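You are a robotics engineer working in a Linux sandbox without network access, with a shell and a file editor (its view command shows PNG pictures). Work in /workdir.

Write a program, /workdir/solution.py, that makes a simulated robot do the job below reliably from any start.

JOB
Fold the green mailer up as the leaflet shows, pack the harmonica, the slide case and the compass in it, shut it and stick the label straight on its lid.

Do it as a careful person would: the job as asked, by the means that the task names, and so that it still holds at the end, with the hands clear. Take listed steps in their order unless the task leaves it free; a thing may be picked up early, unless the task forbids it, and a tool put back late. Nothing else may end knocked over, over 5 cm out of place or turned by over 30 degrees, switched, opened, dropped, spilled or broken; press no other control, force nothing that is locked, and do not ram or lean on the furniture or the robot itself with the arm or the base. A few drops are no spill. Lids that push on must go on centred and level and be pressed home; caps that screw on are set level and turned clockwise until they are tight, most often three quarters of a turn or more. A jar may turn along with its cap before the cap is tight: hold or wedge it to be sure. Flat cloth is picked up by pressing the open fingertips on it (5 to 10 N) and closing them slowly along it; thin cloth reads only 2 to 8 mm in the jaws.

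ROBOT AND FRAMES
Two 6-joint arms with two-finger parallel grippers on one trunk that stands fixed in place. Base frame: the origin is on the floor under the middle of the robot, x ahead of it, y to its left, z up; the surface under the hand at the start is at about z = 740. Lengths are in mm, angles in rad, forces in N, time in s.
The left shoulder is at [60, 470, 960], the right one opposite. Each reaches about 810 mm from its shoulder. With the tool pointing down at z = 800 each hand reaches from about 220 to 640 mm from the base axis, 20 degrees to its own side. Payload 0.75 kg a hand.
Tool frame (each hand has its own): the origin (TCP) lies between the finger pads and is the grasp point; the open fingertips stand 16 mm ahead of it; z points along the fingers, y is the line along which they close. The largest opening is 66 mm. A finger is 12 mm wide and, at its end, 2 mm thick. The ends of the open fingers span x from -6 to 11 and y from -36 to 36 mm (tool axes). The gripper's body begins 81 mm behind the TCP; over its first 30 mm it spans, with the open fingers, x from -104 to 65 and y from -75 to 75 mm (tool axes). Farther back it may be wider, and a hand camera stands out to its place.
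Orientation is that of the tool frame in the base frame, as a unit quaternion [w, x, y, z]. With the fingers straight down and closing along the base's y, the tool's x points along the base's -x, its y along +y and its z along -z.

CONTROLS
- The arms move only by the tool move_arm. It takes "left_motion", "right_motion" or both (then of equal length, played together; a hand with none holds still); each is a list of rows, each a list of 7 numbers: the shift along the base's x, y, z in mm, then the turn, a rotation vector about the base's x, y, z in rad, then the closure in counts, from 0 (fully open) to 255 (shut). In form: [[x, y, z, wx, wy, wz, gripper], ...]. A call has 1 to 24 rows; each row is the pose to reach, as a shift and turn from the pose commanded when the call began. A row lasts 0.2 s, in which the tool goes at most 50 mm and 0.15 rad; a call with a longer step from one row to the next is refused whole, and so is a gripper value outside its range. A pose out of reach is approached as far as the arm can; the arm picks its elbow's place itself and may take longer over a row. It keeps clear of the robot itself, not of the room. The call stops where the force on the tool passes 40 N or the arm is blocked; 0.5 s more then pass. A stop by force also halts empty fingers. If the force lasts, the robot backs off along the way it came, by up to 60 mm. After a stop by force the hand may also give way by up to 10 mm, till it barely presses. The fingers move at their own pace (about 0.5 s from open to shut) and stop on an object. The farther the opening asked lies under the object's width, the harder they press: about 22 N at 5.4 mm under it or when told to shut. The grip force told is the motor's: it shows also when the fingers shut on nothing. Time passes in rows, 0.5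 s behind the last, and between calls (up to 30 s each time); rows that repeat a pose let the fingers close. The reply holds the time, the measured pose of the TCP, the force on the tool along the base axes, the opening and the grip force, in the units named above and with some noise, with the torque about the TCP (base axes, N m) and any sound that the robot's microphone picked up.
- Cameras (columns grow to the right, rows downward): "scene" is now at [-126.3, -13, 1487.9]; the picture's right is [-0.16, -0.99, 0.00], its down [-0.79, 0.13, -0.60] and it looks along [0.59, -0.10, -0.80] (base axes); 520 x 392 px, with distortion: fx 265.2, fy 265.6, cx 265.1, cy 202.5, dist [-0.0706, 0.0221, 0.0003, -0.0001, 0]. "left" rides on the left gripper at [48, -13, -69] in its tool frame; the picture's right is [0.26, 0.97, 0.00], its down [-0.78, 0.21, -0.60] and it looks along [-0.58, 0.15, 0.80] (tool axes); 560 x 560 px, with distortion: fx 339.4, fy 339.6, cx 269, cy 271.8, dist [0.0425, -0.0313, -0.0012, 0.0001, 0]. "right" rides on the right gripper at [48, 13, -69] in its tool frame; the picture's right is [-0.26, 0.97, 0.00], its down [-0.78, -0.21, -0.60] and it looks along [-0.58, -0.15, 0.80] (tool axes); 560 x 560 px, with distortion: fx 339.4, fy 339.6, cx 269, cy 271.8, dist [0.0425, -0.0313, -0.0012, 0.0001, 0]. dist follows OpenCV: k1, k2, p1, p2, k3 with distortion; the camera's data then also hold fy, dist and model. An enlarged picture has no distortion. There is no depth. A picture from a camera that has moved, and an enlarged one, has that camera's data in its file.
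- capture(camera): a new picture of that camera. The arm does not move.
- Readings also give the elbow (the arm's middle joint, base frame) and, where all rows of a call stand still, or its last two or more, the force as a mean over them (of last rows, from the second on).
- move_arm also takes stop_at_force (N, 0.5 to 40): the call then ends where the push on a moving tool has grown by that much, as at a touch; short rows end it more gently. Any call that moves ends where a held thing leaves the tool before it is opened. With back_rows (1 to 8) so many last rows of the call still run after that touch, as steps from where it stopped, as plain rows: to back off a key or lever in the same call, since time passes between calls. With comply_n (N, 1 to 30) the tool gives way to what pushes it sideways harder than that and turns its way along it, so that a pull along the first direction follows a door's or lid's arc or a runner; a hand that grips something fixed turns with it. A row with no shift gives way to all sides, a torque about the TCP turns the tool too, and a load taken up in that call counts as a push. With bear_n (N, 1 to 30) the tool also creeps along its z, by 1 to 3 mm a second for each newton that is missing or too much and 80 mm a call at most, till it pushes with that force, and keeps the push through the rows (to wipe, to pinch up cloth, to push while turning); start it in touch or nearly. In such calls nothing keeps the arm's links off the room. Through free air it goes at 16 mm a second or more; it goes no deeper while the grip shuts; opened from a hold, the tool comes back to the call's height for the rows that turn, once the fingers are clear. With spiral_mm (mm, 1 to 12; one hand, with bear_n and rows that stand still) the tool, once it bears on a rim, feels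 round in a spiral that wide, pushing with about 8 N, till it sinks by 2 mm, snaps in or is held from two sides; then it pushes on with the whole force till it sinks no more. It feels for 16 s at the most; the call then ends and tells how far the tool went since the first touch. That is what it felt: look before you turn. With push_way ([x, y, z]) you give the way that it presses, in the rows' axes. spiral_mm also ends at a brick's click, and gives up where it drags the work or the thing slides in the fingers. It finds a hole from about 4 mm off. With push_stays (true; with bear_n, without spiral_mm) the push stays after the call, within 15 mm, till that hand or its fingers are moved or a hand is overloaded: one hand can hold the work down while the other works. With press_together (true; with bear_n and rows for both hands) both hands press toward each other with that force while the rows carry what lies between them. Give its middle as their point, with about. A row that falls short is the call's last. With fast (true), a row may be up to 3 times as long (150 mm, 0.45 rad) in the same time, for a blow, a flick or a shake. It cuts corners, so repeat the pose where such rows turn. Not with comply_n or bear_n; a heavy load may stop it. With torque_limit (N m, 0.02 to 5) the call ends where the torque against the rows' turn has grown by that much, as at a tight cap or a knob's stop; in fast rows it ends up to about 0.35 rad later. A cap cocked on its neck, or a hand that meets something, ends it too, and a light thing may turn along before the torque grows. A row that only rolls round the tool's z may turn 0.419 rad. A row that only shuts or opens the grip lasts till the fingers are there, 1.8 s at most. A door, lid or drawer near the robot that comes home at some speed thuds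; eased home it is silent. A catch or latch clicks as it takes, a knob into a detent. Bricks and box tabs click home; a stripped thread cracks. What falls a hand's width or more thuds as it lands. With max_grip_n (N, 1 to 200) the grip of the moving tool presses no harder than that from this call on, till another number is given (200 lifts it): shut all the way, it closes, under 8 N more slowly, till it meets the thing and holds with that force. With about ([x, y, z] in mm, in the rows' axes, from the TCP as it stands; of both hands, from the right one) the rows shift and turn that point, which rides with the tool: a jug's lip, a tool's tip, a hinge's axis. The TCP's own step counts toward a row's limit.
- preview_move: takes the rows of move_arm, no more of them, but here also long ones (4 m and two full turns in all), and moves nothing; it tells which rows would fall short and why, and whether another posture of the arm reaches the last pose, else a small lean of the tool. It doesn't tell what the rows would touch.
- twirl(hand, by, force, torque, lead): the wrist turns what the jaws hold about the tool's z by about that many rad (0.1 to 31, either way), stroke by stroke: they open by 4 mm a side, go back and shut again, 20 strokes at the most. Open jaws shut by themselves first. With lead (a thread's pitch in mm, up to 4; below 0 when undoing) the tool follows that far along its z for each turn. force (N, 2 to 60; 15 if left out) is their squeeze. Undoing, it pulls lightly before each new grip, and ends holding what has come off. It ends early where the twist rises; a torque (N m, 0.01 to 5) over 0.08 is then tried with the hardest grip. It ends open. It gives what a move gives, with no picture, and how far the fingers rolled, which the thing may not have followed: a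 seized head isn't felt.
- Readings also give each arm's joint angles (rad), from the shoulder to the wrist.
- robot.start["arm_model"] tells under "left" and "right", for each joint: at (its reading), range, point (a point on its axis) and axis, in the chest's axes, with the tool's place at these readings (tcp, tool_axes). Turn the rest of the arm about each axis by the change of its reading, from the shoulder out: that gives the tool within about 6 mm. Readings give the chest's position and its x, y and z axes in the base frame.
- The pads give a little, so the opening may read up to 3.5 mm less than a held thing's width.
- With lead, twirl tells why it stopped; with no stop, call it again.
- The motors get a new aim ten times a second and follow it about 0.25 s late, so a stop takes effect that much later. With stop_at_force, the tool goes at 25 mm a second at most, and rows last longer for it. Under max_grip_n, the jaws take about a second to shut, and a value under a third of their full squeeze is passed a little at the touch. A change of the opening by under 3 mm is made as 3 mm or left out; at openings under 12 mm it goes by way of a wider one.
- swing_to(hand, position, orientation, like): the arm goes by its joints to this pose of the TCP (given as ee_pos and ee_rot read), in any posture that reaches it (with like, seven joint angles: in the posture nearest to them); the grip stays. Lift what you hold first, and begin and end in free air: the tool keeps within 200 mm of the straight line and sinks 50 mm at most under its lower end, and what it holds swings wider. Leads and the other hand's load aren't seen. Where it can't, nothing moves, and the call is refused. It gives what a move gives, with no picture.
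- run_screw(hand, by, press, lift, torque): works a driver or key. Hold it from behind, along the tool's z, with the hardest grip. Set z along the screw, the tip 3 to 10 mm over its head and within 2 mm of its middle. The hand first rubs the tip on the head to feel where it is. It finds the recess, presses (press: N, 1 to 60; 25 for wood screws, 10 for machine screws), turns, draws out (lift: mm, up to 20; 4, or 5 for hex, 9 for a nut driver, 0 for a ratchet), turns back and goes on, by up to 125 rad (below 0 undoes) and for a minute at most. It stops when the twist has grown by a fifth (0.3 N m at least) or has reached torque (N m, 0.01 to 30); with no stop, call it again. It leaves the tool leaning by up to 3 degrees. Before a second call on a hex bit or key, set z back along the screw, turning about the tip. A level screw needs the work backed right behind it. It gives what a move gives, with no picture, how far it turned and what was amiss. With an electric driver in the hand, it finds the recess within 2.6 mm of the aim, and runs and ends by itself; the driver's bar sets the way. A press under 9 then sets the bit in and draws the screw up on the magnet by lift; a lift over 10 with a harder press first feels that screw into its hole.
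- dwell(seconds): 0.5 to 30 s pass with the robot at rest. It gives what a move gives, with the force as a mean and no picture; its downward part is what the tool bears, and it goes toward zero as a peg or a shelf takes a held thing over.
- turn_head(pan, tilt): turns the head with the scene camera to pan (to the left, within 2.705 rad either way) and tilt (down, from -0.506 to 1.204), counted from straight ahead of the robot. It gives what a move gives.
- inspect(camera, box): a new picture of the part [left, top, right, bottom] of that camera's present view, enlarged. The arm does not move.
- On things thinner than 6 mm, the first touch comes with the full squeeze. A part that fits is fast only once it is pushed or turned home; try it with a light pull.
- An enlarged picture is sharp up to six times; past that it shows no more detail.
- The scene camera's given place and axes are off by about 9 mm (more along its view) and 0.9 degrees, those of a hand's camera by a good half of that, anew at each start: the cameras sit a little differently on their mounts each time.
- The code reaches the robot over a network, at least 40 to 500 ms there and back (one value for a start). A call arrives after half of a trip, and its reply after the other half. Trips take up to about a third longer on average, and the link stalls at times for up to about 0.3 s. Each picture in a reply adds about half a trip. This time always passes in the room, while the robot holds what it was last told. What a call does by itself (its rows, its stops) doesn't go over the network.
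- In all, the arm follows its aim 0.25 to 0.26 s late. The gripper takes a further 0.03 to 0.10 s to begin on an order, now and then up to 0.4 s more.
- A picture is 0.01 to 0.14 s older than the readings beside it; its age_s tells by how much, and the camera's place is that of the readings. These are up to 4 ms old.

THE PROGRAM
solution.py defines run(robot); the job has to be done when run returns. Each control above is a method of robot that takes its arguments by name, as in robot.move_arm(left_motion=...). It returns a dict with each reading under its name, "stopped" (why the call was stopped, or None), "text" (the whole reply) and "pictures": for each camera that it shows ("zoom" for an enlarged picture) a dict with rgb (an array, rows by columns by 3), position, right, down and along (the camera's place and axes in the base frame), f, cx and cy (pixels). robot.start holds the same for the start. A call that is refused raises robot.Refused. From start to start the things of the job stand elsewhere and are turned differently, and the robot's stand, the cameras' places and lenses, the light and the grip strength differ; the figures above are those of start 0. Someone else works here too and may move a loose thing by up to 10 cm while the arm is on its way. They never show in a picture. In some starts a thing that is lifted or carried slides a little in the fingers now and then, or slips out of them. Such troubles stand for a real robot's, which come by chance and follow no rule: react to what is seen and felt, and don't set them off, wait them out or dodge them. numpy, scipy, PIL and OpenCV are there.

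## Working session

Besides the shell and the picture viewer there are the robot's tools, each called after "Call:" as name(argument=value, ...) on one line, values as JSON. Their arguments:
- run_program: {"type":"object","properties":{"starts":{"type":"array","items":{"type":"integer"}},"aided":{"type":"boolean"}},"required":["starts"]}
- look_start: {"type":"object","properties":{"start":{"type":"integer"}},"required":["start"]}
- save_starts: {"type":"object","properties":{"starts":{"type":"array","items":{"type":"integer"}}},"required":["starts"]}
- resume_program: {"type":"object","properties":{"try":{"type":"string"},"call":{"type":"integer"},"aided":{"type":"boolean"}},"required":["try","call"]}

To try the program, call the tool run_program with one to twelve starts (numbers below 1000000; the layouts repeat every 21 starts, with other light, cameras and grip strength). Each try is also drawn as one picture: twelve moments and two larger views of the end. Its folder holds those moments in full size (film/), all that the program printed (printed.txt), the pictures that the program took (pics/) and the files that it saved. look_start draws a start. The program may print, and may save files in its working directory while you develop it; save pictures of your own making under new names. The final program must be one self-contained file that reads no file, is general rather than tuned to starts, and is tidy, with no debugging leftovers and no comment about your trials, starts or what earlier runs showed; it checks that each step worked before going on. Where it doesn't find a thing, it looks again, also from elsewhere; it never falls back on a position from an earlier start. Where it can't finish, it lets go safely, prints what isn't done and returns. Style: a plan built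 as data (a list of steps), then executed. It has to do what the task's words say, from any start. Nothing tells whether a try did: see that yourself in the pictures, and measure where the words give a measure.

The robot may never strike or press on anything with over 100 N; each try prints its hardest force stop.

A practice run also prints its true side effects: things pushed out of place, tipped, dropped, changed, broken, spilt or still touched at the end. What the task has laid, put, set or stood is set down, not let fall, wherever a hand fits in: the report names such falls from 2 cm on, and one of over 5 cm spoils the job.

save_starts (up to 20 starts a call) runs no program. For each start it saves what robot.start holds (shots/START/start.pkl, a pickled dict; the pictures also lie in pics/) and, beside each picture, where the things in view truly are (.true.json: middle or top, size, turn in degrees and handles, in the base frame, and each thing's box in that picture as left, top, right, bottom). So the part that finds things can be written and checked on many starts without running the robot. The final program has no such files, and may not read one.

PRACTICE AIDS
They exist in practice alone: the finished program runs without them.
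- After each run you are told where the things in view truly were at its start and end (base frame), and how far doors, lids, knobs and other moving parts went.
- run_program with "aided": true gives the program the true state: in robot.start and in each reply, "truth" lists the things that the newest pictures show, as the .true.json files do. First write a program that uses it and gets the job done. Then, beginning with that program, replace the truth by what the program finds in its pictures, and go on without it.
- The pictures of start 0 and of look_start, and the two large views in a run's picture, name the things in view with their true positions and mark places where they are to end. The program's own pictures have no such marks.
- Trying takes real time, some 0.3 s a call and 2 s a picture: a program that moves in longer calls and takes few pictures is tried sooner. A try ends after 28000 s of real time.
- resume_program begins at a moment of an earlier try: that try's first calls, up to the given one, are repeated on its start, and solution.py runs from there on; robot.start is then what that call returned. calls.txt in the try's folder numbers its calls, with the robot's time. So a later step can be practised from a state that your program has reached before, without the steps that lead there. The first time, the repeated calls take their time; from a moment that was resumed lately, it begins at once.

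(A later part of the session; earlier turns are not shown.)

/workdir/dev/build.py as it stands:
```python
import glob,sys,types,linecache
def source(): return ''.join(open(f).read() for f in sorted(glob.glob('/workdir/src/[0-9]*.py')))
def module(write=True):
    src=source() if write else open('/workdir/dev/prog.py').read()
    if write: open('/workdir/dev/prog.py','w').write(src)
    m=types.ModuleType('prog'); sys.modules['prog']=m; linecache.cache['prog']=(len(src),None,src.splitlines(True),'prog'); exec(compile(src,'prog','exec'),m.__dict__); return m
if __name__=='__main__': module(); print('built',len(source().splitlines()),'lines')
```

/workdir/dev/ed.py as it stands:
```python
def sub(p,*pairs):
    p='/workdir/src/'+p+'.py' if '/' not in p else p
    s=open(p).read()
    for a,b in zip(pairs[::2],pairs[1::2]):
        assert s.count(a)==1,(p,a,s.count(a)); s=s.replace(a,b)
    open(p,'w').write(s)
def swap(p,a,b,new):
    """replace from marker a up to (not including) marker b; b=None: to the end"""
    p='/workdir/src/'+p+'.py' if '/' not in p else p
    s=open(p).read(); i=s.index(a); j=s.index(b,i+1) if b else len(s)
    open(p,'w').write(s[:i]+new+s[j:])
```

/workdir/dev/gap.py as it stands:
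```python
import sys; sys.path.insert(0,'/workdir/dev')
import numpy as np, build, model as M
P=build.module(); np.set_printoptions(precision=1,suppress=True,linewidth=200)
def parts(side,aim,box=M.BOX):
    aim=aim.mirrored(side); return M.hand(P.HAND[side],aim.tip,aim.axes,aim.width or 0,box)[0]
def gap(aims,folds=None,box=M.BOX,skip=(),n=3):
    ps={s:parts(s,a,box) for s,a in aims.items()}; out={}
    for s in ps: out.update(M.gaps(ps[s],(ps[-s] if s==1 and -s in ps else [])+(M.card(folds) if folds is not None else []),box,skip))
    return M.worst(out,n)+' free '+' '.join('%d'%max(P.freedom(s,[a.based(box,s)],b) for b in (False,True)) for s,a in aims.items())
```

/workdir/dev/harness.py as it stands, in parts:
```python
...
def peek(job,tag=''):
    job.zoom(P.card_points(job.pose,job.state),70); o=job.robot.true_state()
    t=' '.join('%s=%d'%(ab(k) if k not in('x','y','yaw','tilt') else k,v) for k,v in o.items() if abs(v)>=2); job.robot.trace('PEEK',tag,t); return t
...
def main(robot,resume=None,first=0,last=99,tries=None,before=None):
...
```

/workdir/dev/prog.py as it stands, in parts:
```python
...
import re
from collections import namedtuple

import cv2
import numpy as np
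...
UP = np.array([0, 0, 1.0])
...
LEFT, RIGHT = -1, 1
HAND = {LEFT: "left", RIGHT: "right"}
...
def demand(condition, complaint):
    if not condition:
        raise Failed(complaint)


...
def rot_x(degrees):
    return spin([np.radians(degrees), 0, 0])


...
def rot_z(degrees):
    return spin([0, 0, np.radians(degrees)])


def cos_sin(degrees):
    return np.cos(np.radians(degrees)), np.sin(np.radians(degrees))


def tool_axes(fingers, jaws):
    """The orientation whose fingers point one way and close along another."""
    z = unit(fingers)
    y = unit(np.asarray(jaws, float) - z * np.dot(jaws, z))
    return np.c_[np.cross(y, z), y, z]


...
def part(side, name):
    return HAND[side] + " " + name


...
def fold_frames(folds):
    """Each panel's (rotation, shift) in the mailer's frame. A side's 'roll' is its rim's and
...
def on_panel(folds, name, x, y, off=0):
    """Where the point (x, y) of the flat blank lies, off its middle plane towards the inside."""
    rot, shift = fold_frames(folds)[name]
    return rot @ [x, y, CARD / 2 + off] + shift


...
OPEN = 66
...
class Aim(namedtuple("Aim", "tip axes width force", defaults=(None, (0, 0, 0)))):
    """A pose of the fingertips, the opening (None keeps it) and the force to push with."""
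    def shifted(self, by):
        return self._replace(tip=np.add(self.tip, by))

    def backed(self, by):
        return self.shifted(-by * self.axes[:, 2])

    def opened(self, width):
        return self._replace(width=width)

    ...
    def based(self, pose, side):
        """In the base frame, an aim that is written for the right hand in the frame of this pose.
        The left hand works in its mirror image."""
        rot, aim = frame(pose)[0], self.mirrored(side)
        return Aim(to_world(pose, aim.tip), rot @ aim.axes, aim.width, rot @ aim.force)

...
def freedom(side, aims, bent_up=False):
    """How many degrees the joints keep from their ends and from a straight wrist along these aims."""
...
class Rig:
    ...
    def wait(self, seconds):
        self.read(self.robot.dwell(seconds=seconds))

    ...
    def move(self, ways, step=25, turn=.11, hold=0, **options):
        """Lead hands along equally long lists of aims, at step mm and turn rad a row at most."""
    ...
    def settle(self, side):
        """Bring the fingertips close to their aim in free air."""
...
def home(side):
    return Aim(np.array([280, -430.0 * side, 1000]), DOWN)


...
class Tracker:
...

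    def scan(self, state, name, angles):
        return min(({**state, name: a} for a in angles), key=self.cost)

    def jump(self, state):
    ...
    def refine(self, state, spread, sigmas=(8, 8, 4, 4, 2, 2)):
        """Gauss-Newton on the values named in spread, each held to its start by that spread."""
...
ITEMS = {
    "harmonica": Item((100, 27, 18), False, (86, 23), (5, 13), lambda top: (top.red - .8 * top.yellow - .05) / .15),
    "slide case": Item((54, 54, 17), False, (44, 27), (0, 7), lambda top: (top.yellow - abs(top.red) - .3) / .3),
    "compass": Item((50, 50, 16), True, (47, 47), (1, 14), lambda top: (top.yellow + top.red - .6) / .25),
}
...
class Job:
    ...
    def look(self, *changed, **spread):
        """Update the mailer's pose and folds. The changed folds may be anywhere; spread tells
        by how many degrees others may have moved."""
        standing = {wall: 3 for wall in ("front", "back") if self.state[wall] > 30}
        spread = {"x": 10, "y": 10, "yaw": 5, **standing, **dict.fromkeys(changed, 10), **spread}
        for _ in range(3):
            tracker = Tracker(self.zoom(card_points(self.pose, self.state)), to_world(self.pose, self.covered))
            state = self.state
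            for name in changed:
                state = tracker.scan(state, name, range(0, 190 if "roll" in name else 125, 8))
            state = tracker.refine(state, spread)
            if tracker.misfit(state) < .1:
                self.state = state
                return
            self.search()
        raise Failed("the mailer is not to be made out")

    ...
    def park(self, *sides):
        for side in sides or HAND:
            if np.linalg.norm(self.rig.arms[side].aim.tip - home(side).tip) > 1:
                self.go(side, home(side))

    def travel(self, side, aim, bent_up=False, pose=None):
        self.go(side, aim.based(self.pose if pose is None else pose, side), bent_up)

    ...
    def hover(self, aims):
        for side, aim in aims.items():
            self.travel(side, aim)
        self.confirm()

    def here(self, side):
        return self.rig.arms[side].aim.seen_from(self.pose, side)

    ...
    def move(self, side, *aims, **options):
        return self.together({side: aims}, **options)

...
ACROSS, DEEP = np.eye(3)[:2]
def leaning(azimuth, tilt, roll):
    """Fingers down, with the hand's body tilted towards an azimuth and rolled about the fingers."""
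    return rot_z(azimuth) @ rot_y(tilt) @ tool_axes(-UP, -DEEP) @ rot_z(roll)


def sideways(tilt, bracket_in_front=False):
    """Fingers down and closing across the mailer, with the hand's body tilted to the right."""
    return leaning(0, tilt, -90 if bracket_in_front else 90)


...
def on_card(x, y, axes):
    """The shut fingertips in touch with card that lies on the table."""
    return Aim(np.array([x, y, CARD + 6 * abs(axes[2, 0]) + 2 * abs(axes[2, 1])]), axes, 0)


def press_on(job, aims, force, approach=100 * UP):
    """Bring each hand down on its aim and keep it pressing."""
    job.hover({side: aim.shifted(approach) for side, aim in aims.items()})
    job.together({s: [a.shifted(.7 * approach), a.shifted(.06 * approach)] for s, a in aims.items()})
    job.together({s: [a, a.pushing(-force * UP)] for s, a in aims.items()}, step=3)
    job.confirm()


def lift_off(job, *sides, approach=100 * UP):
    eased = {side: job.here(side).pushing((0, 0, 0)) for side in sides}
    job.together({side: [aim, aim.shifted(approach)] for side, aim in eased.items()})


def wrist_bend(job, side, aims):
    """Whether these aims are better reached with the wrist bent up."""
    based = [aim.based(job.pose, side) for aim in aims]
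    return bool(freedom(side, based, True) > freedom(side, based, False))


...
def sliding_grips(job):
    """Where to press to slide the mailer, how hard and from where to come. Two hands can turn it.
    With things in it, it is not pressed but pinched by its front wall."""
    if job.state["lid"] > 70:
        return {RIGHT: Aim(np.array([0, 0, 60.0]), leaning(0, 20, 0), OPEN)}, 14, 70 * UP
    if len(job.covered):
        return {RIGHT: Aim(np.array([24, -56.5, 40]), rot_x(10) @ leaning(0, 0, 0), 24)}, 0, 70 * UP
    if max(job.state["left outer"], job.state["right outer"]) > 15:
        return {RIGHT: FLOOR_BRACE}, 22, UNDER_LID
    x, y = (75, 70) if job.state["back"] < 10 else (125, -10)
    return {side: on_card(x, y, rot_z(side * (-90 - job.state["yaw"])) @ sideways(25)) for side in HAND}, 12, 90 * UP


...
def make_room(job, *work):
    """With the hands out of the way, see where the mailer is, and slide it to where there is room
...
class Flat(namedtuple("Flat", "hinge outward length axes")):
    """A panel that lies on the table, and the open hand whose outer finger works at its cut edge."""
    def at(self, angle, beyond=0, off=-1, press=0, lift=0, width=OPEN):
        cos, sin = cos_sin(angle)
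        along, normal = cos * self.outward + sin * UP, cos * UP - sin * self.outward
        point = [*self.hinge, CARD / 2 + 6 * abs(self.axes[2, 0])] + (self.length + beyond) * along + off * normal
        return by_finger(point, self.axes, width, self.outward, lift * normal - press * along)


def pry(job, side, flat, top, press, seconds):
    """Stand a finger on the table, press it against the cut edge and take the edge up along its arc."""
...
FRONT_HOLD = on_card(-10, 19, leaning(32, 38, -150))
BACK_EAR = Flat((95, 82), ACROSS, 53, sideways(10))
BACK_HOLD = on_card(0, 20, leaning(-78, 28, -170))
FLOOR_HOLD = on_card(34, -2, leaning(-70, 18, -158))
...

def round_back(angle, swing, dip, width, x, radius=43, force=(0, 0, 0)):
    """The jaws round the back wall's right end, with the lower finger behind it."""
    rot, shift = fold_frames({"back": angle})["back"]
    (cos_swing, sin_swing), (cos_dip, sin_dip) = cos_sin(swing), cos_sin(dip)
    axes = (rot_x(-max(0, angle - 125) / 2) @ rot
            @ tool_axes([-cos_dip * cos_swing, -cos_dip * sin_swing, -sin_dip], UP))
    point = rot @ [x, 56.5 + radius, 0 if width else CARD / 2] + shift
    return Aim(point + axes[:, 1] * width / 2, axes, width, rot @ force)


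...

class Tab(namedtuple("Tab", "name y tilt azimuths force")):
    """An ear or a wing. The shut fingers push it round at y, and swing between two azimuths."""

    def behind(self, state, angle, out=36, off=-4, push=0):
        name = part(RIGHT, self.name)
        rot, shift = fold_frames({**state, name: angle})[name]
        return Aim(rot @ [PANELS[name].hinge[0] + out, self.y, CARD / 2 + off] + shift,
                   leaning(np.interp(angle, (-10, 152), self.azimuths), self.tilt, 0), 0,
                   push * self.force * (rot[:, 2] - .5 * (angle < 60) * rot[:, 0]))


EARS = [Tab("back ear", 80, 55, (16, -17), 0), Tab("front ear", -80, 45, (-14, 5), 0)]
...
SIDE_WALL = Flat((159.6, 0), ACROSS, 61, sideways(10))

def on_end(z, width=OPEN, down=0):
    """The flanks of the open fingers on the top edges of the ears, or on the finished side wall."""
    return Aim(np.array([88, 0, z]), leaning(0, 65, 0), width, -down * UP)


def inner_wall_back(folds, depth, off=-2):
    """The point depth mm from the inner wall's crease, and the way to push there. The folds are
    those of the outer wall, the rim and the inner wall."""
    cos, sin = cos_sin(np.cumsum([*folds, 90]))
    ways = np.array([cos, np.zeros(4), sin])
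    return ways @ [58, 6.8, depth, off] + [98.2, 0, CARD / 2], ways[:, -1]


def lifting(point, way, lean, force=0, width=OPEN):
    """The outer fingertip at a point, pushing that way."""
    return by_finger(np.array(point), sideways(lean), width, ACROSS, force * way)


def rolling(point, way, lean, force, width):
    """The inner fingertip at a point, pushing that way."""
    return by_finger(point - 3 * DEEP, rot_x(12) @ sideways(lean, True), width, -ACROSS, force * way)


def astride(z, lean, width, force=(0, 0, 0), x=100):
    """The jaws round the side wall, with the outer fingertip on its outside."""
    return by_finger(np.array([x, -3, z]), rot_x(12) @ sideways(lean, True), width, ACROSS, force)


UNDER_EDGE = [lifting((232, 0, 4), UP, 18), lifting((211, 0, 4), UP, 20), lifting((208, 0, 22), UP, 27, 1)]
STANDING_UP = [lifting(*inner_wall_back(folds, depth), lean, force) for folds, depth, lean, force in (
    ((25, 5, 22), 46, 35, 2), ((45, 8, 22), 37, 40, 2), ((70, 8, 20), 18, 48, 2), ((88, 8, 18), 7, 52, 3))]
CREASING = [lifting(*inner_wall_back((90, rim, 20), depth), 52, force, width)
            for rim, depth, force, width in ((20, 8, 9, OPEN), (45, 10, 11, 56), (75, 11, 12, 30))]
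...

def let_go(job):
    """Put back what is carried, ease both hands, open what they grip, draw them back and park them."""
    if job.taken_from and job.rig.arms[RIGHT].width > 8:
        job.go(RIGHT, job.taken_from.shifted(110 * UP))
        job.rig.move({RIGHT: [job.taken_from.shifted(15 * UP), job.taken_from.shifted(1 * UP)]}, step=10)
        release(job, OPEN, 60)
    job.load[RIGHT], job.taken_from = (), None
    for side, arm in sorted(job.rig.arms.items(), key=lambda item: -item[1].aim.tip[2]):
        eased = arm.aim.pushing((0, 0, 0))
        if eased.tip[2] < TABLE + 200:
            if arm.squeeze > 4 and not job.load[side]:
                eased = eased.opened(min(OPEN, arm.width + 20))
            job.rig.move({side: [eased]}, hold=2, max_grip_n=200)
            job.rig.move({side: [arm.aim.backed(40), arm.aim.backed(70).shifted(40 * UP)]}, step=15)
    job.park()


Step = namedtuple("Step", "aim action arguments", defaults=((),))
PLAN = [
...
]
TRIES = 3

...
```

```bash
cd /workdir; cat > /tmp/e.py <<'E'
import sys; sys.path.insert(0,'/workdir/dev')
from ed import *
swap('65_walls','def round_back(','class Tab(','''def round_ear(wall, ear=None, out=11, off=0, width=0, lift=0, down=0):
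    """The jaws round the back wall's right ear, with the lower fingertip out mm from its crease.
    As the wall rises, the hand lays the ear flat and swings up, clear of the table."""
    slant, swing = (np.interp(wall, (0, 20, 45, 60, 85, 146), angles)
                    for angles in ((43, 38, 26, 16, 0, -9), (0, 0, 8, 17, 34, 34)))
    ear = slant if ear is None else ear
    point = on_panel({"back": wall, HANDLE: ear}, HANDLE, 95 + out, 98, off)
    frames = fold_frames({"back": wall, HANDLE: max(ear, slant - width / 5)})
    axes = rot_x(-max(0, wall - 125) / 2) @ frames[HANDLE][0] @ tool_axes([*np.negative(cos_sin(swing)), 0], UP)
    return Aim(np.maximum(point, (0, 0, 5)) + axes[:, 1] * width / 2, axes, width,
               lift * frames["back"][0][:, 2] - down * UP)


def back_work():
    return [(RIGHT, [BACK_EAR.at(0, 8)]), (LEFT, [BACK_HOLD]),
            (RIGHT, [round_ear(0, 30, 70, -22, OPEN).shifted(80 * UP), *map(round_ear, (0, 45, 85, 146))])]


def raise_back(job):
    """The lid hangs on the back wall's edge, so the wall is folded by a pinch on its ear."""
    make_room(job, *back_work())
    wall = job.state["back"]
    if wall > 72:
        return
    press_on(job, {LEFT: BACK_HOLD}, 18)
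    for press in (9, 11, 8):
        if max(wall, job.state[HANDLE]) < 15:
            pry(job, RIGHT, BACK_EAR, 60, press, 6)
            job.move(RIGHT, BACK_EAR.at(26, 35).shifted(70 * UP))
            job.look(HANDLE)
    ear = job.state[HANDLE]
    demand(max(wall, ear) >= 15, "the back ear did not come up")
    beside = round_ear(wall, ear, 70, -22, OPEN)
    job.travel(RIGHT, beside.shifted(80 * UP + 15 * ACROSS), wrist_bend(job, RIGHT, back_work()[-1][1]))
    job.move(RIGHT, beside.shifted(25 * UP + 15 * ACROSS), beside, step=20)
    job.rig.settle(RIGHT)
    job.move(RIGHT, round_ear(wall, ear, 22, -7, OPEN), round_ear(wall, None, 13, -3, 24), step=6)
    job.move(RIGHT, round_ear(wall), hold=4, max_grip_n=22); peek(job, 'pinched')
    demand(1 < job.rig.arms[RIGHT].width < 7, "the back ear is not between the fingers")
    job.move(RIGHT, *[round_ear(a, lift=np.interp(a, (0, 15, 85), (0, 5, 2))) for a in np.linspace(wall, 85, 12)],
             step=6, turn=.06)
    job.move(RIGHT, round_ear(85, down=8))
    job.state.update({"back": 82, HANDLE: 0}); peek(job, '85')
    lift_off(job, LEFT, approach=70 * UP)
    job.park(LEFT)
    job.move(RIGHT, *[round_ear(a, down=np.interp(a, (120, 146), (8, 11))) for a in np.linspace(85, 146, 8)],
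             step=6, turn=.06); peek(job, '146')
    job.rig.wait(20)
    job.move(RIGHT, *[round_ear(a, down=5) for a in np.linspace(140, 88, 5)], round_ear(85), step=6, turn=.06)
    job.move(RIGHT, round_ear(85).opened(30), hold=1, max_grip_n=200)
    job.move(RIGHT, job.here(RIGHT).backed(80))
    job.park()
    job.look("back", HANDLE, lid=3)
    demand(job.state["back"] > 70, "the back wall does not stand")


''')
sub('65_walls','BACK_EAR = Flat(','HANDLE = "right back ear"\nBACK_EAR = Flat(')
sub('60_handling','''    x, y = (75, 70) if job.state["back"] < 10 else (125, -10)
    return {side: on_card(x, y, rot_z(side * (-90 - job.state["yaw"])) @ sideways(25)) for side in HAND}, 12, 90 * UP
''','''    x, y, axes = (75, 70, sideways(25)) if job.state["back"] < 10 else (125, -18, sideways(4, True))
    return {side: on_card(x, y, rot_z(side * (-90 - job.state["yaw"])) @ axes) for side in HAND}, 12, 90 * UP
''')
sub('30_vision','''    def scan(self, state, name, angles):
        return min(({**state, name: a} for a in angles), key=self.cost)
''','''    def scan(self, state, names):
        """The state with the best of all coarse angles of these folds."""
        choices = product(*[range(0, 190 if "roll" in name else 125, 10) for name in names])
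        return min(({**state, **dict(zip(names, angles))} for angles in choices), key=self.cost)
''')
sub('00_head','from collections import namedtuple\n','from collections import namedtuple\nfrom itertools import product\n')
sub('50_job','''            state = self.state
            for name in changed:
                state = tracker.scan(state, name, range(0, 190 if "roll" in name else 125, 8))
            state = tracker.refine(state, spread)
''','''            state = tracker.refine(tracker.scan(self.state, changed), spread)
''')
swap('70_sides','def on_end(','def inner_wall_back','''def on_end(z, width=OPEN, down=0):
    """The flanks of the open fingers on the top edges of the ears, or on the finished side wall."""
    return Aim(np.array([80, 2, z]), leaning(0, 65, 0), width, -down * UP)


''')
swap('70_sides','CREASING = [',None,'''

def raise_side(job, side):
    """Pry the side's edge off the table, get a finger under it and stand the outer wall up."""
    outer, roll = part(side, "outer"), part(side, "roll")
    make_room(job, (-side, [FLOOR_HOLD]), (side, [SIDE_WALL.at(0, 8), *UNDER_EDGE, *STANDING_UP]), *side_work(side))
    if job.state[outer] > 40:
        return
    press_on(job, {-side: FLOOR_HOLD}, 20, 110 * UP)
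    job.travel(side, SIDE_WALL.at(15, 25).shifted(50 * UP))
    for top, press in ((40, 8), (46, 11), (50, 12)):
        if job.state[outer] + job.state[roll] < 9:
            pry(job, side, SIDE_WALL, top, press, 3)
            job.move(side, SIDE_WALL.at(15, 25).shifted(30 * UP))
            job.look(roll)
    demand(job.state[outer] + job.state[roll] >= 9, "the side wall's edge did not come up")
    job.move(side, UNDER_EDGE[0].shifted(8 * UP), step=12)
    job.move(side, *UNDER_EDGE, step=5)
    job.move(side, *STANDING_UP, step=7); peek(job, '90')
    job.rig.wait(12)
    job.move(side, STANDING_UP[2], lifting(*inner_wall_back((48, 5, 15), 25, -8), 45), step=8)
    job.move(side, job.here(side).backed(40).shifted(40 * UP))
    job.state[outer] = 55
    lift_off(job, -side, approach=110 * UP)
    job.park()
    job.look(outer, roll)
    demand(job.state[outer] > 40, "the side wall springs back too far")


def stand_walls(job, side):
    """Draw the front and back walls upright by their ears, in short strokes, and keep them there."""
    job.hover({side: on_end(120)})
    stroke = [on_end(66), on_end(63, OPEN, 8), on_end(57, 42, 8)]
    job.move(side, on_end(110), on_end(75), step=20)
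    for _ in range(2):
        job.move(side, *stroke, step=1.5); peek(job, 'stroke')
        job.move(side, on_end(60, 42), on_end(74, 42), on_end(74), step=5)
    job.move(side, *stroke, step=1.5)
    job.state.update(front=88, back=88)


def rolling_at(folds, lean, width, force=4, off=-2):
    return rolling(*inner_wall_back(folds, 34, off), lean, force, width)


FIRST_ROLL = [rolling_at((55, 8, 15), 14, 40, 0, -25), rolling_at((70, 8, 15), 16, 56, 1), rolling_at((90, 12, 18), 18, OPEN),
              rolling_at((90, 50, 20), 20, OPEN)]
LATER_ROLL = [astride(48, 30, OPEN, x=155), astride(42, 30, OPEN, x=135), astride(42, 26, OPEN, x=101)]
ROLLED = [rolling_at((90, 85, 25), 18, 56), astride(16, 12, 43, x=101), astride(13, 5, 32, x=101), astride(14, 5, 24)]


def side_work(side):
    return [(-side, [on_end(57, 42)]), (side, [*FIRST_ROLL, *ROLLED, astride(16, -14, 10)])]


def lock_side(job, side):
    """Roll the inner wall in, pinch both walls together and rock the hand till the tabs click home."""
    outer, roll = part(side, "outer"), part(side, "roll")
    if job.state[roll] > 160:
        return
    make_room(job, *side_work(side))
    if job.state[part(-side, "roll")] > 160:
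        press_on(job, {-side: on_end(64, 36)}, 10, 50 * UP)
    else:
        stand_walls(job, -side)
        peek(job, 'on ears')
    way = FIRST_ROLL if job.state[roll] < 70 else LATER_ROLL
    job.travel(side, way[0].shifted(40 * UP))
    job.move(side, *way[:-1], step=8); peek(job, 'up')
    job.move(side, way[-1], step=6); peek(job, '50')
    job.move(side, ROLLED[0], step=6); peek(job, 'level')
    job.move(side, *ROLLED[1:3], step=4, turn=.05); peek(job, '32')
    job.move(side, ROLLED[3], step=2)
    said = job.move(side, astride(16, 5, 12).opened(0), step=2, hold=5, max_grip_n=200); peek(job, 'shut')
    for lean in (5, -2, -8, -14):
        if "click" not in said:
            said = job.move(side, astride(16, lean, 10, -8 * UP).opened(0), hold=1, turn=.03); peek(job, str(lean))
    job.state.update({outer: 90, roll: 180})
    job.move(side, astride(16, 0, 10).opened(0), turn=.05)
    job.move(side, astride(16, 0, 10).opened(34), hold=2)
    job.move(side, job.here(side).backed(85), step=15)
    lift_off(job, -side, approach=60 * UP)
    job.park()
    job.look(outer, roll, **{part(-side, ear.name): 5 for ear in EARS})
    demand(job.state[outer] > 80 and job.state[roll] > 160, "the side wall's tabs did not take")
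    job.state.update({outer: 90, roll: 180, **{part(side, ear.name): 90 for ear in EARS}})


''')
swap('90_plan','Step = namedtuple','TRIES = 3','''Step = namedtuple("Step", "aim action arguments folds", defaults=((), ()))
PLAN = [
    Step("find the things and calibrate", survey),
    Step("square the blank", square_blank),
    Step("raise the front wall", raise_front, (), ["front"]),
    Step("raise the back wall", raise_back, (), ["back", HANDLE]),
    Step("fold the right ears in", fold_ears, [RIGHT], ["right front ear", "right back ear"]),
    Step("fold the left ears in", fold_ears, [LEFT], ["left front ear", "left back ear"]),
    Step("raise the right side wall", raise_side, [RIGHT], ["right outer", "right roll"]),
    Step("lock the right side wall", lock_side, [RIGHT], ["right outer", "right roll"]),
    Step("raise the left side wall", raise_side, [LEFT], ["left outer", "left roll"]),
    Step("lock the left side wall", lock_side, [LEFT], ["left outer", "left roll"]),
    Step("fold the right wing", fold_wing, [RIGHT], ["right wing"]),
    Step("fold the left wing", fold_wing, [LEFT], ["left wing"]),
    *[Step(f"pack the {name}", pack, [name]) for name in ITEMS],
    Step("fold the tuck flap", fold_flap, (), ["flap"]),
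    Step("shut the lid", shut_lid, (), ["lid", "flap"]),
    Step("lay the label on the lid", lay_label),
    Step("press the label on", press_label),
]
''')
sub('90_plan','''            let_go(job)
        except''','''            let_go(job)
            job.look(*step.folds)
        except''')
E
python3 /tmp/e.py; python3 dev/build.py; cat > /tmp/a.py <<'E'
import sys; sys.path.insert(0,'/workdir/dev')
from gap import *
W=dict(F=88,B=88,fe=90,be=90)
for n,seq,fs in (('first',P.FIRST_ROLL,[(55,8,15),(70,8,15),(90,12,18),(90,50,20)]),('later',P.LATER_ROLL,[(61,41,66),(61,41,66),(90,41,66)]),('rolled',P.ROLLED,[(90,85,25),(90,90,50),(90,90,70),(90,85,85)])):
  for a,f in zip(seq,fs):
    print(n,f,a.tip,gap({1:a,-1:P.on_end(57,42)},{**W,'ro':f[0],'rt':f[1],'ri':f[2]},box=(385,0,-np.pi/2),skip=('l:f+/l','l:f-/l'),n=5))
for s in (1,-1):
  for x in (350,380,410):
    print(s,x,[ [max(int(P.freedom(h,[a.based((x,y,-np.pi/2),h) for a in aims],b)) for b in (False,True)) for h,aims in P.side_work(s)+[(s,P.LATER_ROLL)]] for y in (-90,-45,0,45,90)])
for x in (350,380,410):
    print(x,[ [int(P.freedom(1,[s.based((x,y,-np.pi/2),1) for s in P.back_work()[-1][1]],b)) for b in (True,)] for y in (-90,-45,0,45,90)])
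for w,e,a in [(0,31,P.round_ear(0,31,70,-22,66)),(0,31,P.round_ear(0,31,22,-7,66)),(0,43,P.round_ear(0,None,13,-3,24)),(0,43,P.round_ear(0)),(20,38,P.round_ear(20)),(146,-9,P.round_ear(146))]:
    print(w,gap({1:a},dict(F=84,B=w,rbe=e),box=(385,0,-np.pi/2),skip=('rbe','/B'),n=4))
E
python3 /tmp/a.py
```

```text
built 1900 lines
first (55, 8, 15) [185.5  -2.   78.3] r:f-/ri=11 l:rail/lw=15 l:f+/L=19 l:f+/B=21 l:f-/F=24 free 27 30
first (70, 8, 15) [146.6  -1.4  89.1] r:f-/ri=-1 l:rail/lw=15 l:f+/L=19 l:f+/B=21 l:f-/F=24 free 30 30
first (90, 12, 18) [112.9  -0.9  86.5] r:f-/ri=-1 l:rail/lw=15 l:f+/L=19 l:f+/B=21 r:f-/rt=22 free 30 30
first (90, 50, 20) [92.7 -0.7 66.2] r:f-/ri=0 l:rail/lw=15 r:cam/rw=16 l:f+/L=19 r:f+/rt=20 free 26 30
later (61, 41, 66) [126.4  -6.4  64.1] r:f-/ri=12 l:rail/lw=15 l:f+/L=19 r:f-/rfe=20 l:f+/B=21 free 19 30
later (61, 41, 66) [106.4  -6.4  58.1] r:f-/ri=2 r:f+/rt=8 r:f+/ro=10 r:f+/ri=13 l:rail/lw=15 free 18 30
later (90, 41, 66) [71.3 -6.  56.2] r:f+/ro=1 r:f+/rfe=4 r:f+/rbe=4 r:f+/rt=8 r:f+/ri=11 free 20 30
rolled (90, 85, 25) [85.4 -1.2 41.8] r:f-/ri=0 r:f+/rbe=12 r:f+/rfe=12 r:f+/ro=12 l:rail/lw=15 free 25 30
rolled (90, 90, 50) [80.  -3.9 20.4] r:f-/ri=0 r:f+/ro=1 r:f+/rfe=3 r:f+/rbe=4 r:f+/base=11 free 30 30
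rolled (90, 90, 70) [85.1 -3.3 14.4] r:f+/ro=1 r:f-/ri=4 r:f+/rfe=4 r:f+/rbe=4 r:f+/base=8 free 32 30
rolled (90, 85, 85) [88.  -3.2 15. ] r:f+/ro=0 r:f+/rbe=3 r:f+/rfe=3 r:f-/ri=5 r:f+/rt=8 free 32 30
1 350 [[27, 10, 15], [30, 18, 15], [33, 22, 14], [34, 19, 10], [36, 10, 16]]
1 380 [[25, 7, 18], [28, 18, 18], [30, 24, 17], [32, 16, 12], [34, 6, 13]]
1 410 [[22, 5, 21], [25, 15, 21], [28, 21, 21], [30, 13, 13], [31, 0, 12]]
-1 350 [[36, 10, 16], [34, 19, 10], [33, 22, 14], [30, 18, 15], [27, 10, 15]]
-1 380 [[34, 6, 13], [32, 16, 12], [30, 24, 17], [28, 18, 18], [25, 7, 18]]
-1 410 [[31, 0, 12], [30, 13, 13], [28, 21, 21], [25, 15, 21], [22, 5, 21]]
350 [[28], [27], [24], [21], [13]]
380 [[25], [23], [21], [15], [7]]
410 [[22], [20], [16], [9], [1]]
0 r:f-/ri=26 r:f-/ro=28 r:f-/rt=30 r:rail/table=32 free 24
0 r:f-/ro=19 r:f-/ri=19 r:f-/rw=20 r:rail/table=20 free 20
0 r:f-/L=17 r:f+/L=17 r:f-/rw=17 r:f+/rw=19 free 21
0 r:f+/L=13 r:f-/L=15 r:f+/rw=15 r:f-/rw=16 free 21
20 r:f+/L=14 r:f+/rw=15 r:f-/L=15 r:f-/rw=16 free 25
146 r:rail/ri=8 r:f+/rw=8 r:f-/rw=9 r:rail/table=11 free 30
```

```bash
cd /workdir; nproc; free -g | head -2; cat > solution.py <<'E'
import sys; sys.path.insert(0,'/workdir/dev')
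from harness import *
def run(robot): main(robot,tries=2)
E
```

```text
2
               total        used        free      shared  buff/cache   available
Mem:               3           0           3           0           0           3
```

Call:
run_program(starts=[0,3,7,11], aided=true)

```text
start 0: the program ran to its end; ended at 322 s after 185 calls; force stops 0; side effects: none; picture: runs/093_start0/film.png
truly, at the start (base frame, mm): green mailer middle [363.0, -69.0, 741.0], turned -113.0 degrees; harmonica middle [482.0, -531.0, 757.0], turned -179.0 degrees; green mailer inside top [367.0, -71.0, 743.0], turned -113.0 degrees; slide case middle [508.0, -362.0, 756.0], turned -178.0 degrees; compass middle [465.0, -445.0, 756.0], turned 158.0 degrees; label middle [400.0, 259.0, 815.0], turned -92.0 degrees; green mailer front wall middle [285.0, -36.0, 741.0], turned to 0.0 degrees (shut 90.0, open 0.0); green mailer left front ear middle [333.0, 74.0, 741.0], turned to -0.0 degrees (shut 90.0, open 0.0); green mailer left outer wall middle [413.0, 48.0, 741.0], turned to -0.0 degrees (shut 90.0, open 0.0); green mailer right front ear middle [239.0, -147.0, 741.0], turned to -0.0 degrees (shut 90.0, open 0.0); green mailer left wall top middle [426.0, 78.0, 741.0], turned to 0.0 degrees (shut 90.0, open 0.0); green mailer right outer wall middle [314.0, -187.0, 741.0], turned to -0.0 degrees (shut 90.0, open 0.0); green mailer back wall middle [442.0, -103.0, 741.0], turned to -0.0 degrees (shut 90.0, open 0.0); green mailer left inner wall middle [438.0, 107.0, 741.0], turned to 0.0 degrees (shut 90.0, open 0.0); green mailer left back ear middle [488.0, 8.0, 741.0], turned to 0.0 degrees (shut 90.0, open 0.0); green mailer right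 wall top middle [301.0, -216.0, 741.0], turned to 0.0 degrees (shut 90.0, open 0.0)
truly, at the end (base frame, mm): green mailer middle [370.0, -31.0, 741.0], turned -89.0 degrees; harmonica middle [482.0, -531.0, 757.0], turned -179.0 degrees; green mailer inside top [374.0, -31.0, 743.0], turned -89.0 degrees; slide case middle [508.0, -362.0, 756.0], turned -178.0 degrees; compass middle [465.0, -445.0, 756.0], turned 158.0 degrees; label middle [400.0, 259.0, 815.0], turned -92.0 degrees; label feeder middle [445.0, 258.0, 777.0], turned -92.0 degrees; keepsake board middle [485.0, -446.0, 744.0], turned 178.0 degrees; green mailer right inner wall middle [374.0, -222.0, 742.0], turned to -0.0 degrees (shut 90.0, open 0.0); green mailer right front ear middle [311.0, -152.0, 769.0], turned to -6.0 degrees (shut 90.0, open 0.0); green mailer right wall top middle [373.0, -191.0, 742.0], turned to -0.0 degrees (shut 90.0, open 0.0); green mailer left inner wall middle [366.0, 161.0, 742.0], turned to -0.0 degrees (shut 90.0, open 0.0); green mailer right outer wall middle [373.0, -158.0, 742.0], turned to 0.0 degrees (shut 90.0, open 0.0); green mailer left wall top middle [367.0, 129.0, 742.0], turned to -0.0 degrees (shut 90.0, open 0.0); green mailer left front ear middle [306.0, 88.0, 769.0], turned to -6.0 degrees (shut 90.0, open 0.0); green mailer right back ear middle [457.0, -149.0, 742.0], turned to 0.2 degrees (shut 90.0, open 0.0)
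truly, parts that move: green mailer front wall turns from 90 (shut) to 0 (open) degrees: 0 at the start, 0 to 142.7 on the way, 85 at the end; green mailer left front ear turns from 90 (shut) to 0 (open) degrees: -0 at the start, -17.8 to -0 on the way, -6 at the end; green mailer left outer wall turns from 90 (shut) to 0 (open) degrees: -0 at the start, -0 to 0.2 on the way, 0 at the end; green mailer right front ear turns from 90 (shut) to 0 (open) degrees: -0 at the start, -17.8 to -0 on the way, -6 at the end; green mailer left wall top turns from 90 (shut) to 0 (open) degrees: 0 at the start, 0 to 0 on the way, -0 at the end; green mailer right outer wall turns from 90 (shut) to 0 (open) degrees: -0 at the start, -0 to 0.1 on the way, 0 at the end; green mailer back wall turns from 90 (shut) to 0 (open) degrees: -0 at the start, -0 to -0 on the way, 0 at the end; green mailer left inner wall turns from 90 (shut) to 0 (open) degrees: 0 at the start, 0 to 0 on the way, -0 at the end
Trouble while trying to raise the front wall: the front wall does not stand
Trouble while trying to raise the front wall: the front wall does not stand
FAILED 2 raise the front wall @115 374,-28,-88.8 d[-1.   0.3  0.3] F=55/? lfe=0/-6 rfe=0/-6

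start 3: the program ran to its end; ended at 916 s after 444 calls; force stops 3, the hardest at 41 N; side effects: none; picture: runs/093_start3/film.png
truly, at the start (base frame, mm): green mailer middle [341.0, -36.0, 741.0], turned -76.0 degrees; harmonica middle [459.0, -432.0, 757.0], turned 110.0 degrees; green mailer inside top [345.0, -35.0, 743.0], turned -76.0 degrees; slide case middle [628.0, -401.0, 756.0], turned 111.0 degrees; compass middle [535.0, -388.0, 756.0], turned 87.0 degrees; label middle [419.0, 265.0, 815.0], turned -90.0 degrees; green mailer right inner wall middle [388.0, -222.0, 741.0], turned to 0.0 degrees (shut 90.0, open 0.0); green mailer right wall top middle [380.0, -191.0, 741.0], turned to 0.0 degrees (shut 90.0, open 0.0); keepsake board middle [541.0, -407.0, 744.0], turned 107.0 degrees; green mailer right outer wall middle [372.0, -160.0, 741.0], turned to -0.0 degrees (shut 90.0, open 0.0); green mailer right front ear middle [288.0, -173.0, 741.0], turned to -0.0 degrees (shut 90.0, open 0.0); green mailer front wall middle [258.0, -57.0, 741.0], turned to 0.0 degrees (shut 90.0, open 0.0); green mailer left front ear middle [230.0, 59.0, 741.0], turned to -0.0 degrees (shut 90.0, open 0.0); green mailer left outer wall middle [310.0, 87.0, 741.0], turned to -0.0 degrees (shut 90.0, open 0.0); green mailer left wall top middle [302.0, 119.0, 741.0], turned to 0.0 degrees (shut 90.0, open 0.0); green mailer right back ear middle [452.0, -132.0, 741.0], turned to 0.0 degrees (shut 90.0, open 0.0)
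truly, at the end (base frame, mm): green mailer middle [351.0, -2.0, 796.0], turned -105.0 degrees; harmonica middle [459.0, -432.0, 757.0], turned 110.0 degrees; green mailer inside top [354.0, -3.0, 793.0], turned -105.0 degrees; slide case middle [628.0, -401.0, 756.0], turned 111.0 degrees; compass middle [535.0, -388.0, 756.0], turned 87.0 degrees; label middle [420.0, 274.0, 815.0], turned -91.0 degrees; label feeder middle [465.0, 274.0, 777.0], turned -91.0 degrees; green mailer right inner wall middle [384.0, -166.0, 817.0], turned to 12.4 degrees (shut 90.0, open 0.0); green mailer left inner wall middle [404.0, 182.0, 797.0], turned to 0.1 degrees (shut 90.0, open 0.0); green mailer right wall top middle [361.0, -146.0, 809.0], turned to 1.4 degrees (shut 90.0, open 0.0); green mailer left wall top middle [394.0, 151.0, 796.0], turned to 0.3 degrees (shut 90.0, open 0.0); green mailer right front ear middle [345.0, -102.0, 839.0], turned to 83.3 degrees (shut 90.0, open 0.0); keepsake board middle [541.0, -407.0, 744.0], turned 107.0 degrees; green mailer right outer wall middle [342.0, -120.0, 802.0], turned to 52.0 degrees (shut 90.0, open 0.0); green mailer left outer wall middle [385.0, 120.0, 796.0], turned to 1.2 degrees (shut 90.0, open 0.0); green mailer left front ear middle [396.0, 86.0, 839.0], turned to 85.3 degrees (shut 90.0, open 0.0)
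truly, parts that move: green mailer right inner wall turns from 90 (shut) to 0 (open) degrees: 0 at the start, -0.1 to 35.5 on the way, 12.4 at the end; green mailer right wall top turns from 90 (shut) to 0 (open) degrees: 0 at the start, -4.4 to 14.9 on the way, 1.4 at the end; green mailer right outer wall turns from 90 (shut) to 0 (open) degrees: -0 at the start, -0 to 90.1 on the way, 52 at the end; green mailer right front ear turns from 90 (shut) to 0 (open) degrees: -0 at the start, -13.2 to 144.2 on the way, 83.3 at the end; green mailer front wall turns from 90 (shut) to 0 (open) degrees: 0 at the start, 0 to 141.2 on the way, 81.9 at the end; green mailer left front ear turns from 90 (shut) to 0 (open) degrees: -0 at the start, -13.2 to 156.7 on the way, 85.3 at the end; green mailer left outer wall turns from 90 (shut) to 0 (open) degrees: -0 at the start, -0 to 1.2 on the way, 1.2 at the end; green mailer left wall top turns from 90 (shut) to 0 (open) degrees: 0 at the start, 0 to 0.3 on the way, 0.3 at the end
259 fold_ears:1440>fold_tabs:1425 stopped in row 4 (left hand): the force on the tool passed its limit at 40 N (the readings are from after the stop)
Trouble while trying to fold the left ears in: stopped in row 4 (left hand): the force on the tool passed its limit at 40 N (the readings are from after the stop); the commanded pose is now the measured one
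389 lock_side:1554 stopped in row 7 (right hand): the force on the tool passed its limit at 41 N (the readings are from after the stop)
Trouble while trying to lock the right side wall: stopped in row 7 (right hand): the force on the tool passed its limit at 41 N (the readings are from after the stop); the commanded pose is now the measured one
426 lock_side:1554 stopped in row 8 (right hand): the force on the tool passed its limit at 40 N (the readings are from after the stop)
Trouble while trying to lock the right side wall: stopped in row 8 (right hand): the force on the tool passed its limit at 40 N (the readings are from after the stop); the commanded pose is now the measured one
Trouble while letting go: the mailer is not to be made out
FAILED 7 lock the right side wall @364 360,-37,-94.3 d[-0.2  0.6 -0.7] F=85/84 B=76/77 lfe=94/90 lbe=90/88 rfe=86/? rbe=90/? ro=52/? rr=10/-1+-1

start 7: the program ran to its end; ended at 775 s after 454 calls; force stops 2, the hardest at 46 N; side effects: none; picture: runs/093_start7/film.png
truly, at the start (base frame, mm): green mailer middle [357.0, -20.0, 741.0], turned -119.0 degrees; harmonica middle [600.0, -446.0, 757.0], turned -82.0 degrees; green mailer inside top [360.0, -22.0, 743.0], turned -119.0 degrees; slide case middle [429.0, -440.0, 756.0], turned -81.0 degrees; compass middle [517.0, -473.0, 756.0], turned -105.0 degrees; label middle [359.0, 285.0, 815.0], turned -89.0 degrees; green mailer front wall middle [282.0, 21.0, 741.0], turned to 0.0 degrees (shut 90.0, open 0.0); green mailer right front ear middle [225.0, -85.0, 741.0], turned to -0.0 degrees (shut 90.0, open 0.0); green mailer right outer wall middle [295.0, -132.0, 741.0], turned to -0.0 degrees (shut 90.0, open 0.0); green mailer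 right wall top middle [280.0, -160.0, 741.0], turned to 0.0 degrees (shut 90.0, open 0.0); green mailer back wall middle [432.0, -61.0, 741.0], turned to -0.0 degrees (shut 90.0, open 0.0); green mailer left front ear middle [340.0, 125.0, 741.0], turned to -0.0 degrees (shut 90.0, open 0.0); green mailer right back ear middle [373.0, -166.0, 741.0], turned to 0.0 degrees (shut 90.0, open 0.0); green mailer right inner wall middle [265.0, -188.0, 741.0], turned to 0.0 degrees (shut 90.0, open 0.0); green mailer left outer wall middle [418.0, 92.0, 741.0], turned to -0.0 degrees (shut 90.0, open 0.0); green mailer left wall top middle [434.0, 120.0, 741.0], turned to 0.0 degrees (shut 90.0, open 0.0)
truly, at the end (base frame, mm): green mailer middle [406.0, 5.0, 741.0], turned -94.0 degrees; harmonica middle [600.0, -446.0, 757.0], turned -82.0 degrees; green mailer inside top [410.0, 4.0, 743.0], turned -94.0 degrees; slide case middle [429.0, -440.0, 756.0], turned -81.0 degrees; compass middle [517.0, -473.0, 756.0], turned -105.0 degrees; label middle [357.0, 291.0, 815.0], turned -91.0 degrees; label feeder middle [402.0, 290.0, 777.0], turned -91.0 degrees; green mailer right inner wall middle [394.0, -151.0, 815.0], turned to 1.0 degrees (shut 90.0, open 0.0); keepsake board middle [515.0, -453.0, 744.0], turned -85.0 degrees; green mailer left inner wall middle [421.0, 196.0, 743.0], turned to 0.6 degrees (shut 90.0, open 0.0); green mailer right wall top middle [395.0, -132.0, 789.0], turned to 0.9 degrees (shut 90.0, open 0.0); green mailer left wall top middle [418.0, 164.0, 742.0], turned to 0.5 degrees (shut 90.0, open 0.0); green mailer right lid wing middle [479.0, -110.0, 853.0], turned to 0.1 degrees (shut 90.0, open 0.0); green mailer left front ear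 middle [379.0, 108.0, 771.0], turned to 74.7 degrees (shut 90.0, open 0.0); green mailer right outer wall middle [397.0, -112.0, 764.0], turned to 51.1 degrees (shut 90.0, open 0.0); green mailer left lid wing middle [496.0, 106.0, 853.0], turned to 0.1 degrees (shut 90.0, open 0.0)
truly, parts that move: green mailer front wall turns from 90 (shut) to 0 (open) degrees: 0 at the start, 0 to 141.5 on the way, 84.4 at the end; green mailer right front ear turns from 90 (shut) to 0 (open) degrees: -0 at the start, -13.9 to 149.8 on the way, 89.4 at the end; green mailer right outer wall turns from 90 (shut) to 0 (open) degrees: -0 at the start, -0 to 91.4 on the way, 51.1 at the end; green mailer right wall top turns from 90 (shut) to 0 (open) degrees: 0 at the start, -7.2 to 14.5 on the way, 0.9 at the end; green mailer back wall turns from 90 (shut) to 0 (open) degrees: -0 at the start, -0 to 137.7 on the way, 78.7 at the end; green mailer left front ear turns from 90 (shut) to 0 (open) degrees: -0 at the start, -13.9 to 153.1 on the way, 74.7 at the end; green mailer right back ear turns from 90 (shut) to 0 (open) degrees: 0 at the start, -4.2 to 149.7 on the way, 89.3 at the end; green mailer right inner wall turns from 90 (shut) to 0 (open) degrees: 0 at the start, -12.9 to 30.5 on the way, 1 at the end
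Trouble while trying to raise the front wall: the front wall does not stand
404 lock_side:1559 stopped in row 3 (right hand): the force on the tool passed its limit at 46 N (the readings are from after the stop)
Trouble while trying to lock the right side wall: stopped in row 3 (right hand): the force on the tool passed its limit at 46 N (the readings are from after the stop); the commanded pose is now the measured one
441 lock_side:1554 stopped in row 7 (right hand): the force on the tool passed its limit at 40 N (the readings are from after the stop)
Trouble while trying to lock the right side wall: stopped in row 7 (right hand): the force on the tool passed its limit at 40 N (the readings are from after the stop); the commanded pose is now the measured one
FAILED 7 lock the right side wall @374 409,4,-94.8 d[-0.5  0.4 -0.8] F=85/? B=74/? lfe=91/74 lbe=91/? rfe=90/? rbe=91/? ro=53/51 rr=-2/0+1

start 11: the program ran to its end; ended at 745 s after 364 calls; force stops 0; side effects: none; picture: runs/093_start11/film.png
truly, at the start (base frame, mm): green mailer middle [356.0, -4.0, 741.0], turned -90.0 degrees; harmonica middle [379.0, -297.0, 757.0], turned 5.0 degrees; green mailer inside top [360.0, -4.0, 743.0], turned -90.0 degrees; slide case middle [365.0, -468.0, 756.0], turned 6.0 degrees; compass middle [402.0, -382.0, 756.0], turned -18.0 degrees; label middle [367.0, 372.0, 815.0], turned -97.0 degrees; green mailer front wall middle [271.0, -4.0, 741.0], turned to 0.0 degrees (shut 90.0, open 0.0); green mailer left front ear middle [272.0, 116.0, 741.0], turned to -0.0 degrees (shut 90.0, open 0.0); green mailer left outer wall middle [357.0, 123.0, 741.0], turned to -0.0 degrees (shut 90.0, open 0.0); green mailer right front ear middle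 [271.0, -123.0, 741.0], turned to -0.0 degrees (shut 90.0, open 0.0); green mailer back wall middle [442.0, -5.0, 741.0], turned to -0.0 degrees (shut 90.0, open 0.0); green mailer right outer wall middle [355.0, -132.0, 741.0], turned to -0.0 degrees (shut 90.0, open 0.0); green mailer left wall top middle [357.0, 156.0, 741.0], turned to 0.0 degrees (shut 90.0, open 0.0); green mailer left back ear middle [441.0, 115.0, 741.0], turned to 0.0 degrees (shut 90.0, open 0.0); green mailer right wall top middle [355.0, -164.0, 741.0], turned to 0.0 degrees (shut 90.0, open 0.0); green mailer left inner wall middle [357.0, 187.0, 741.0], turned to 0.0 degrees (shut 90.0, open 0.0)
truly, at the end (base frame, mm): green mailer middle [414.0, 81.0, 741.0], turned -94.0 degrees; harmonica middle [379.0, -297.0, 757.0], turned 5.0 degrees; green mailer inside top [418.0, 80.0, 743.0], turned -94.0 degrees; slide case middle [365.0, -468.0, 756.0], turned 6.0 degrees; compass middle [402.0, -382.0, 756.0], turned -18.0 degrees; label middle [367.0, 372.0, 815.0], turned -97.0 degrees; label feeder middle [412.0, 366.0, 777.0], turned -97.0 degrees; keepsake board middle [382.0, -382.0, 744.0], turned 2.0 degrees; green mailer left inner wall middle [427.0, 272.0, 742.0], turned to -0.1 degrees (shut 90.0, open 0.0); green mailer left wall top middle [425.0, 240.0, 742.0], turned to 0.0 degrees (shut 90.0, open 0.0); green mailer left front ear middle [386.0, 180.0, 771.0], turned to 84.4 degrees (shut 90.0, open 0.0); green mailer left lid wing middle [501.0, 183.0, 853.0], turned to 0.0 degrees (shut 90.0, open 0.0); green mailer left outer wall middle [423.0, 208.0, 742.0], turned to 0.2 degrees (shut 90.0, open 0.0); green mailer left back ear middle [458.0, 174.0, 774.0],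 turned to 87.8 degrees (shut 90.0, open 0.0); green mailer right inner wall middle [404.0, -75.0, 815.0], turned to 1.3 degrees (shut 90.0, open 0.0); green mailer front wall middle [355.0, 85.0, 770.0], turned to 84.8 degrees (shut 90.0, open 0.0)
truly, parts that move: green mailer front wall turns from 90 (shut) to 0 (open) degrees: 0 at the start, 0 to 141.8 on the way, 84.8 at the end; green mailer left front ear turns from 90 (shut) to 0 (open) degrees: -0 at the start, -14.5 to 152.1 on the way, 84.4 at the end; green mailer left outer wall turns from 90 (shut) to 0 (open) degrees: -0 at the start, -0 to 0.2 on the way, 0.2 at the end; green mailer right front ear turns from 90 (shut) to 0 (open) degrees: -0 at the start, -14.5 to 147.3 on the way, 88 at the end; green mailer back wall turns from 90 (shut) to 0 (open) degrees: -0 at the start, -0 to 138.2 on the way, 78.3 at the end; green mailer right outer wall turns from 90 (shut) to 0 (open) degrees: -0 at the start, -0 to 90.5 on the way, 50.9 at the end; green mailer left wall top turns from 90 (shut) to 0 (open) degrees: 0 at the start, 0 to 0 on the way, 0 at the end; green mailer left back ear turns from 90 (shut) to 0 (open) degrees: 0 at the start, -1.2 to 151.2 on the way, 87.8 at the end
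Trouble while trying to lock the right side wall: the side wall's tabs did not take
Trouble while trying to lock the right side wall: the side wall's tabs did not take
FAILED 7 lock the right side wall @265 411,81,-94.0 d[-0.5  0.9  0. ] F=86/84 B=75/? lfe=110/84 lbe=92/87 rfe=89/? rbe=90/? ro=51/? rr=2/-1+1
```

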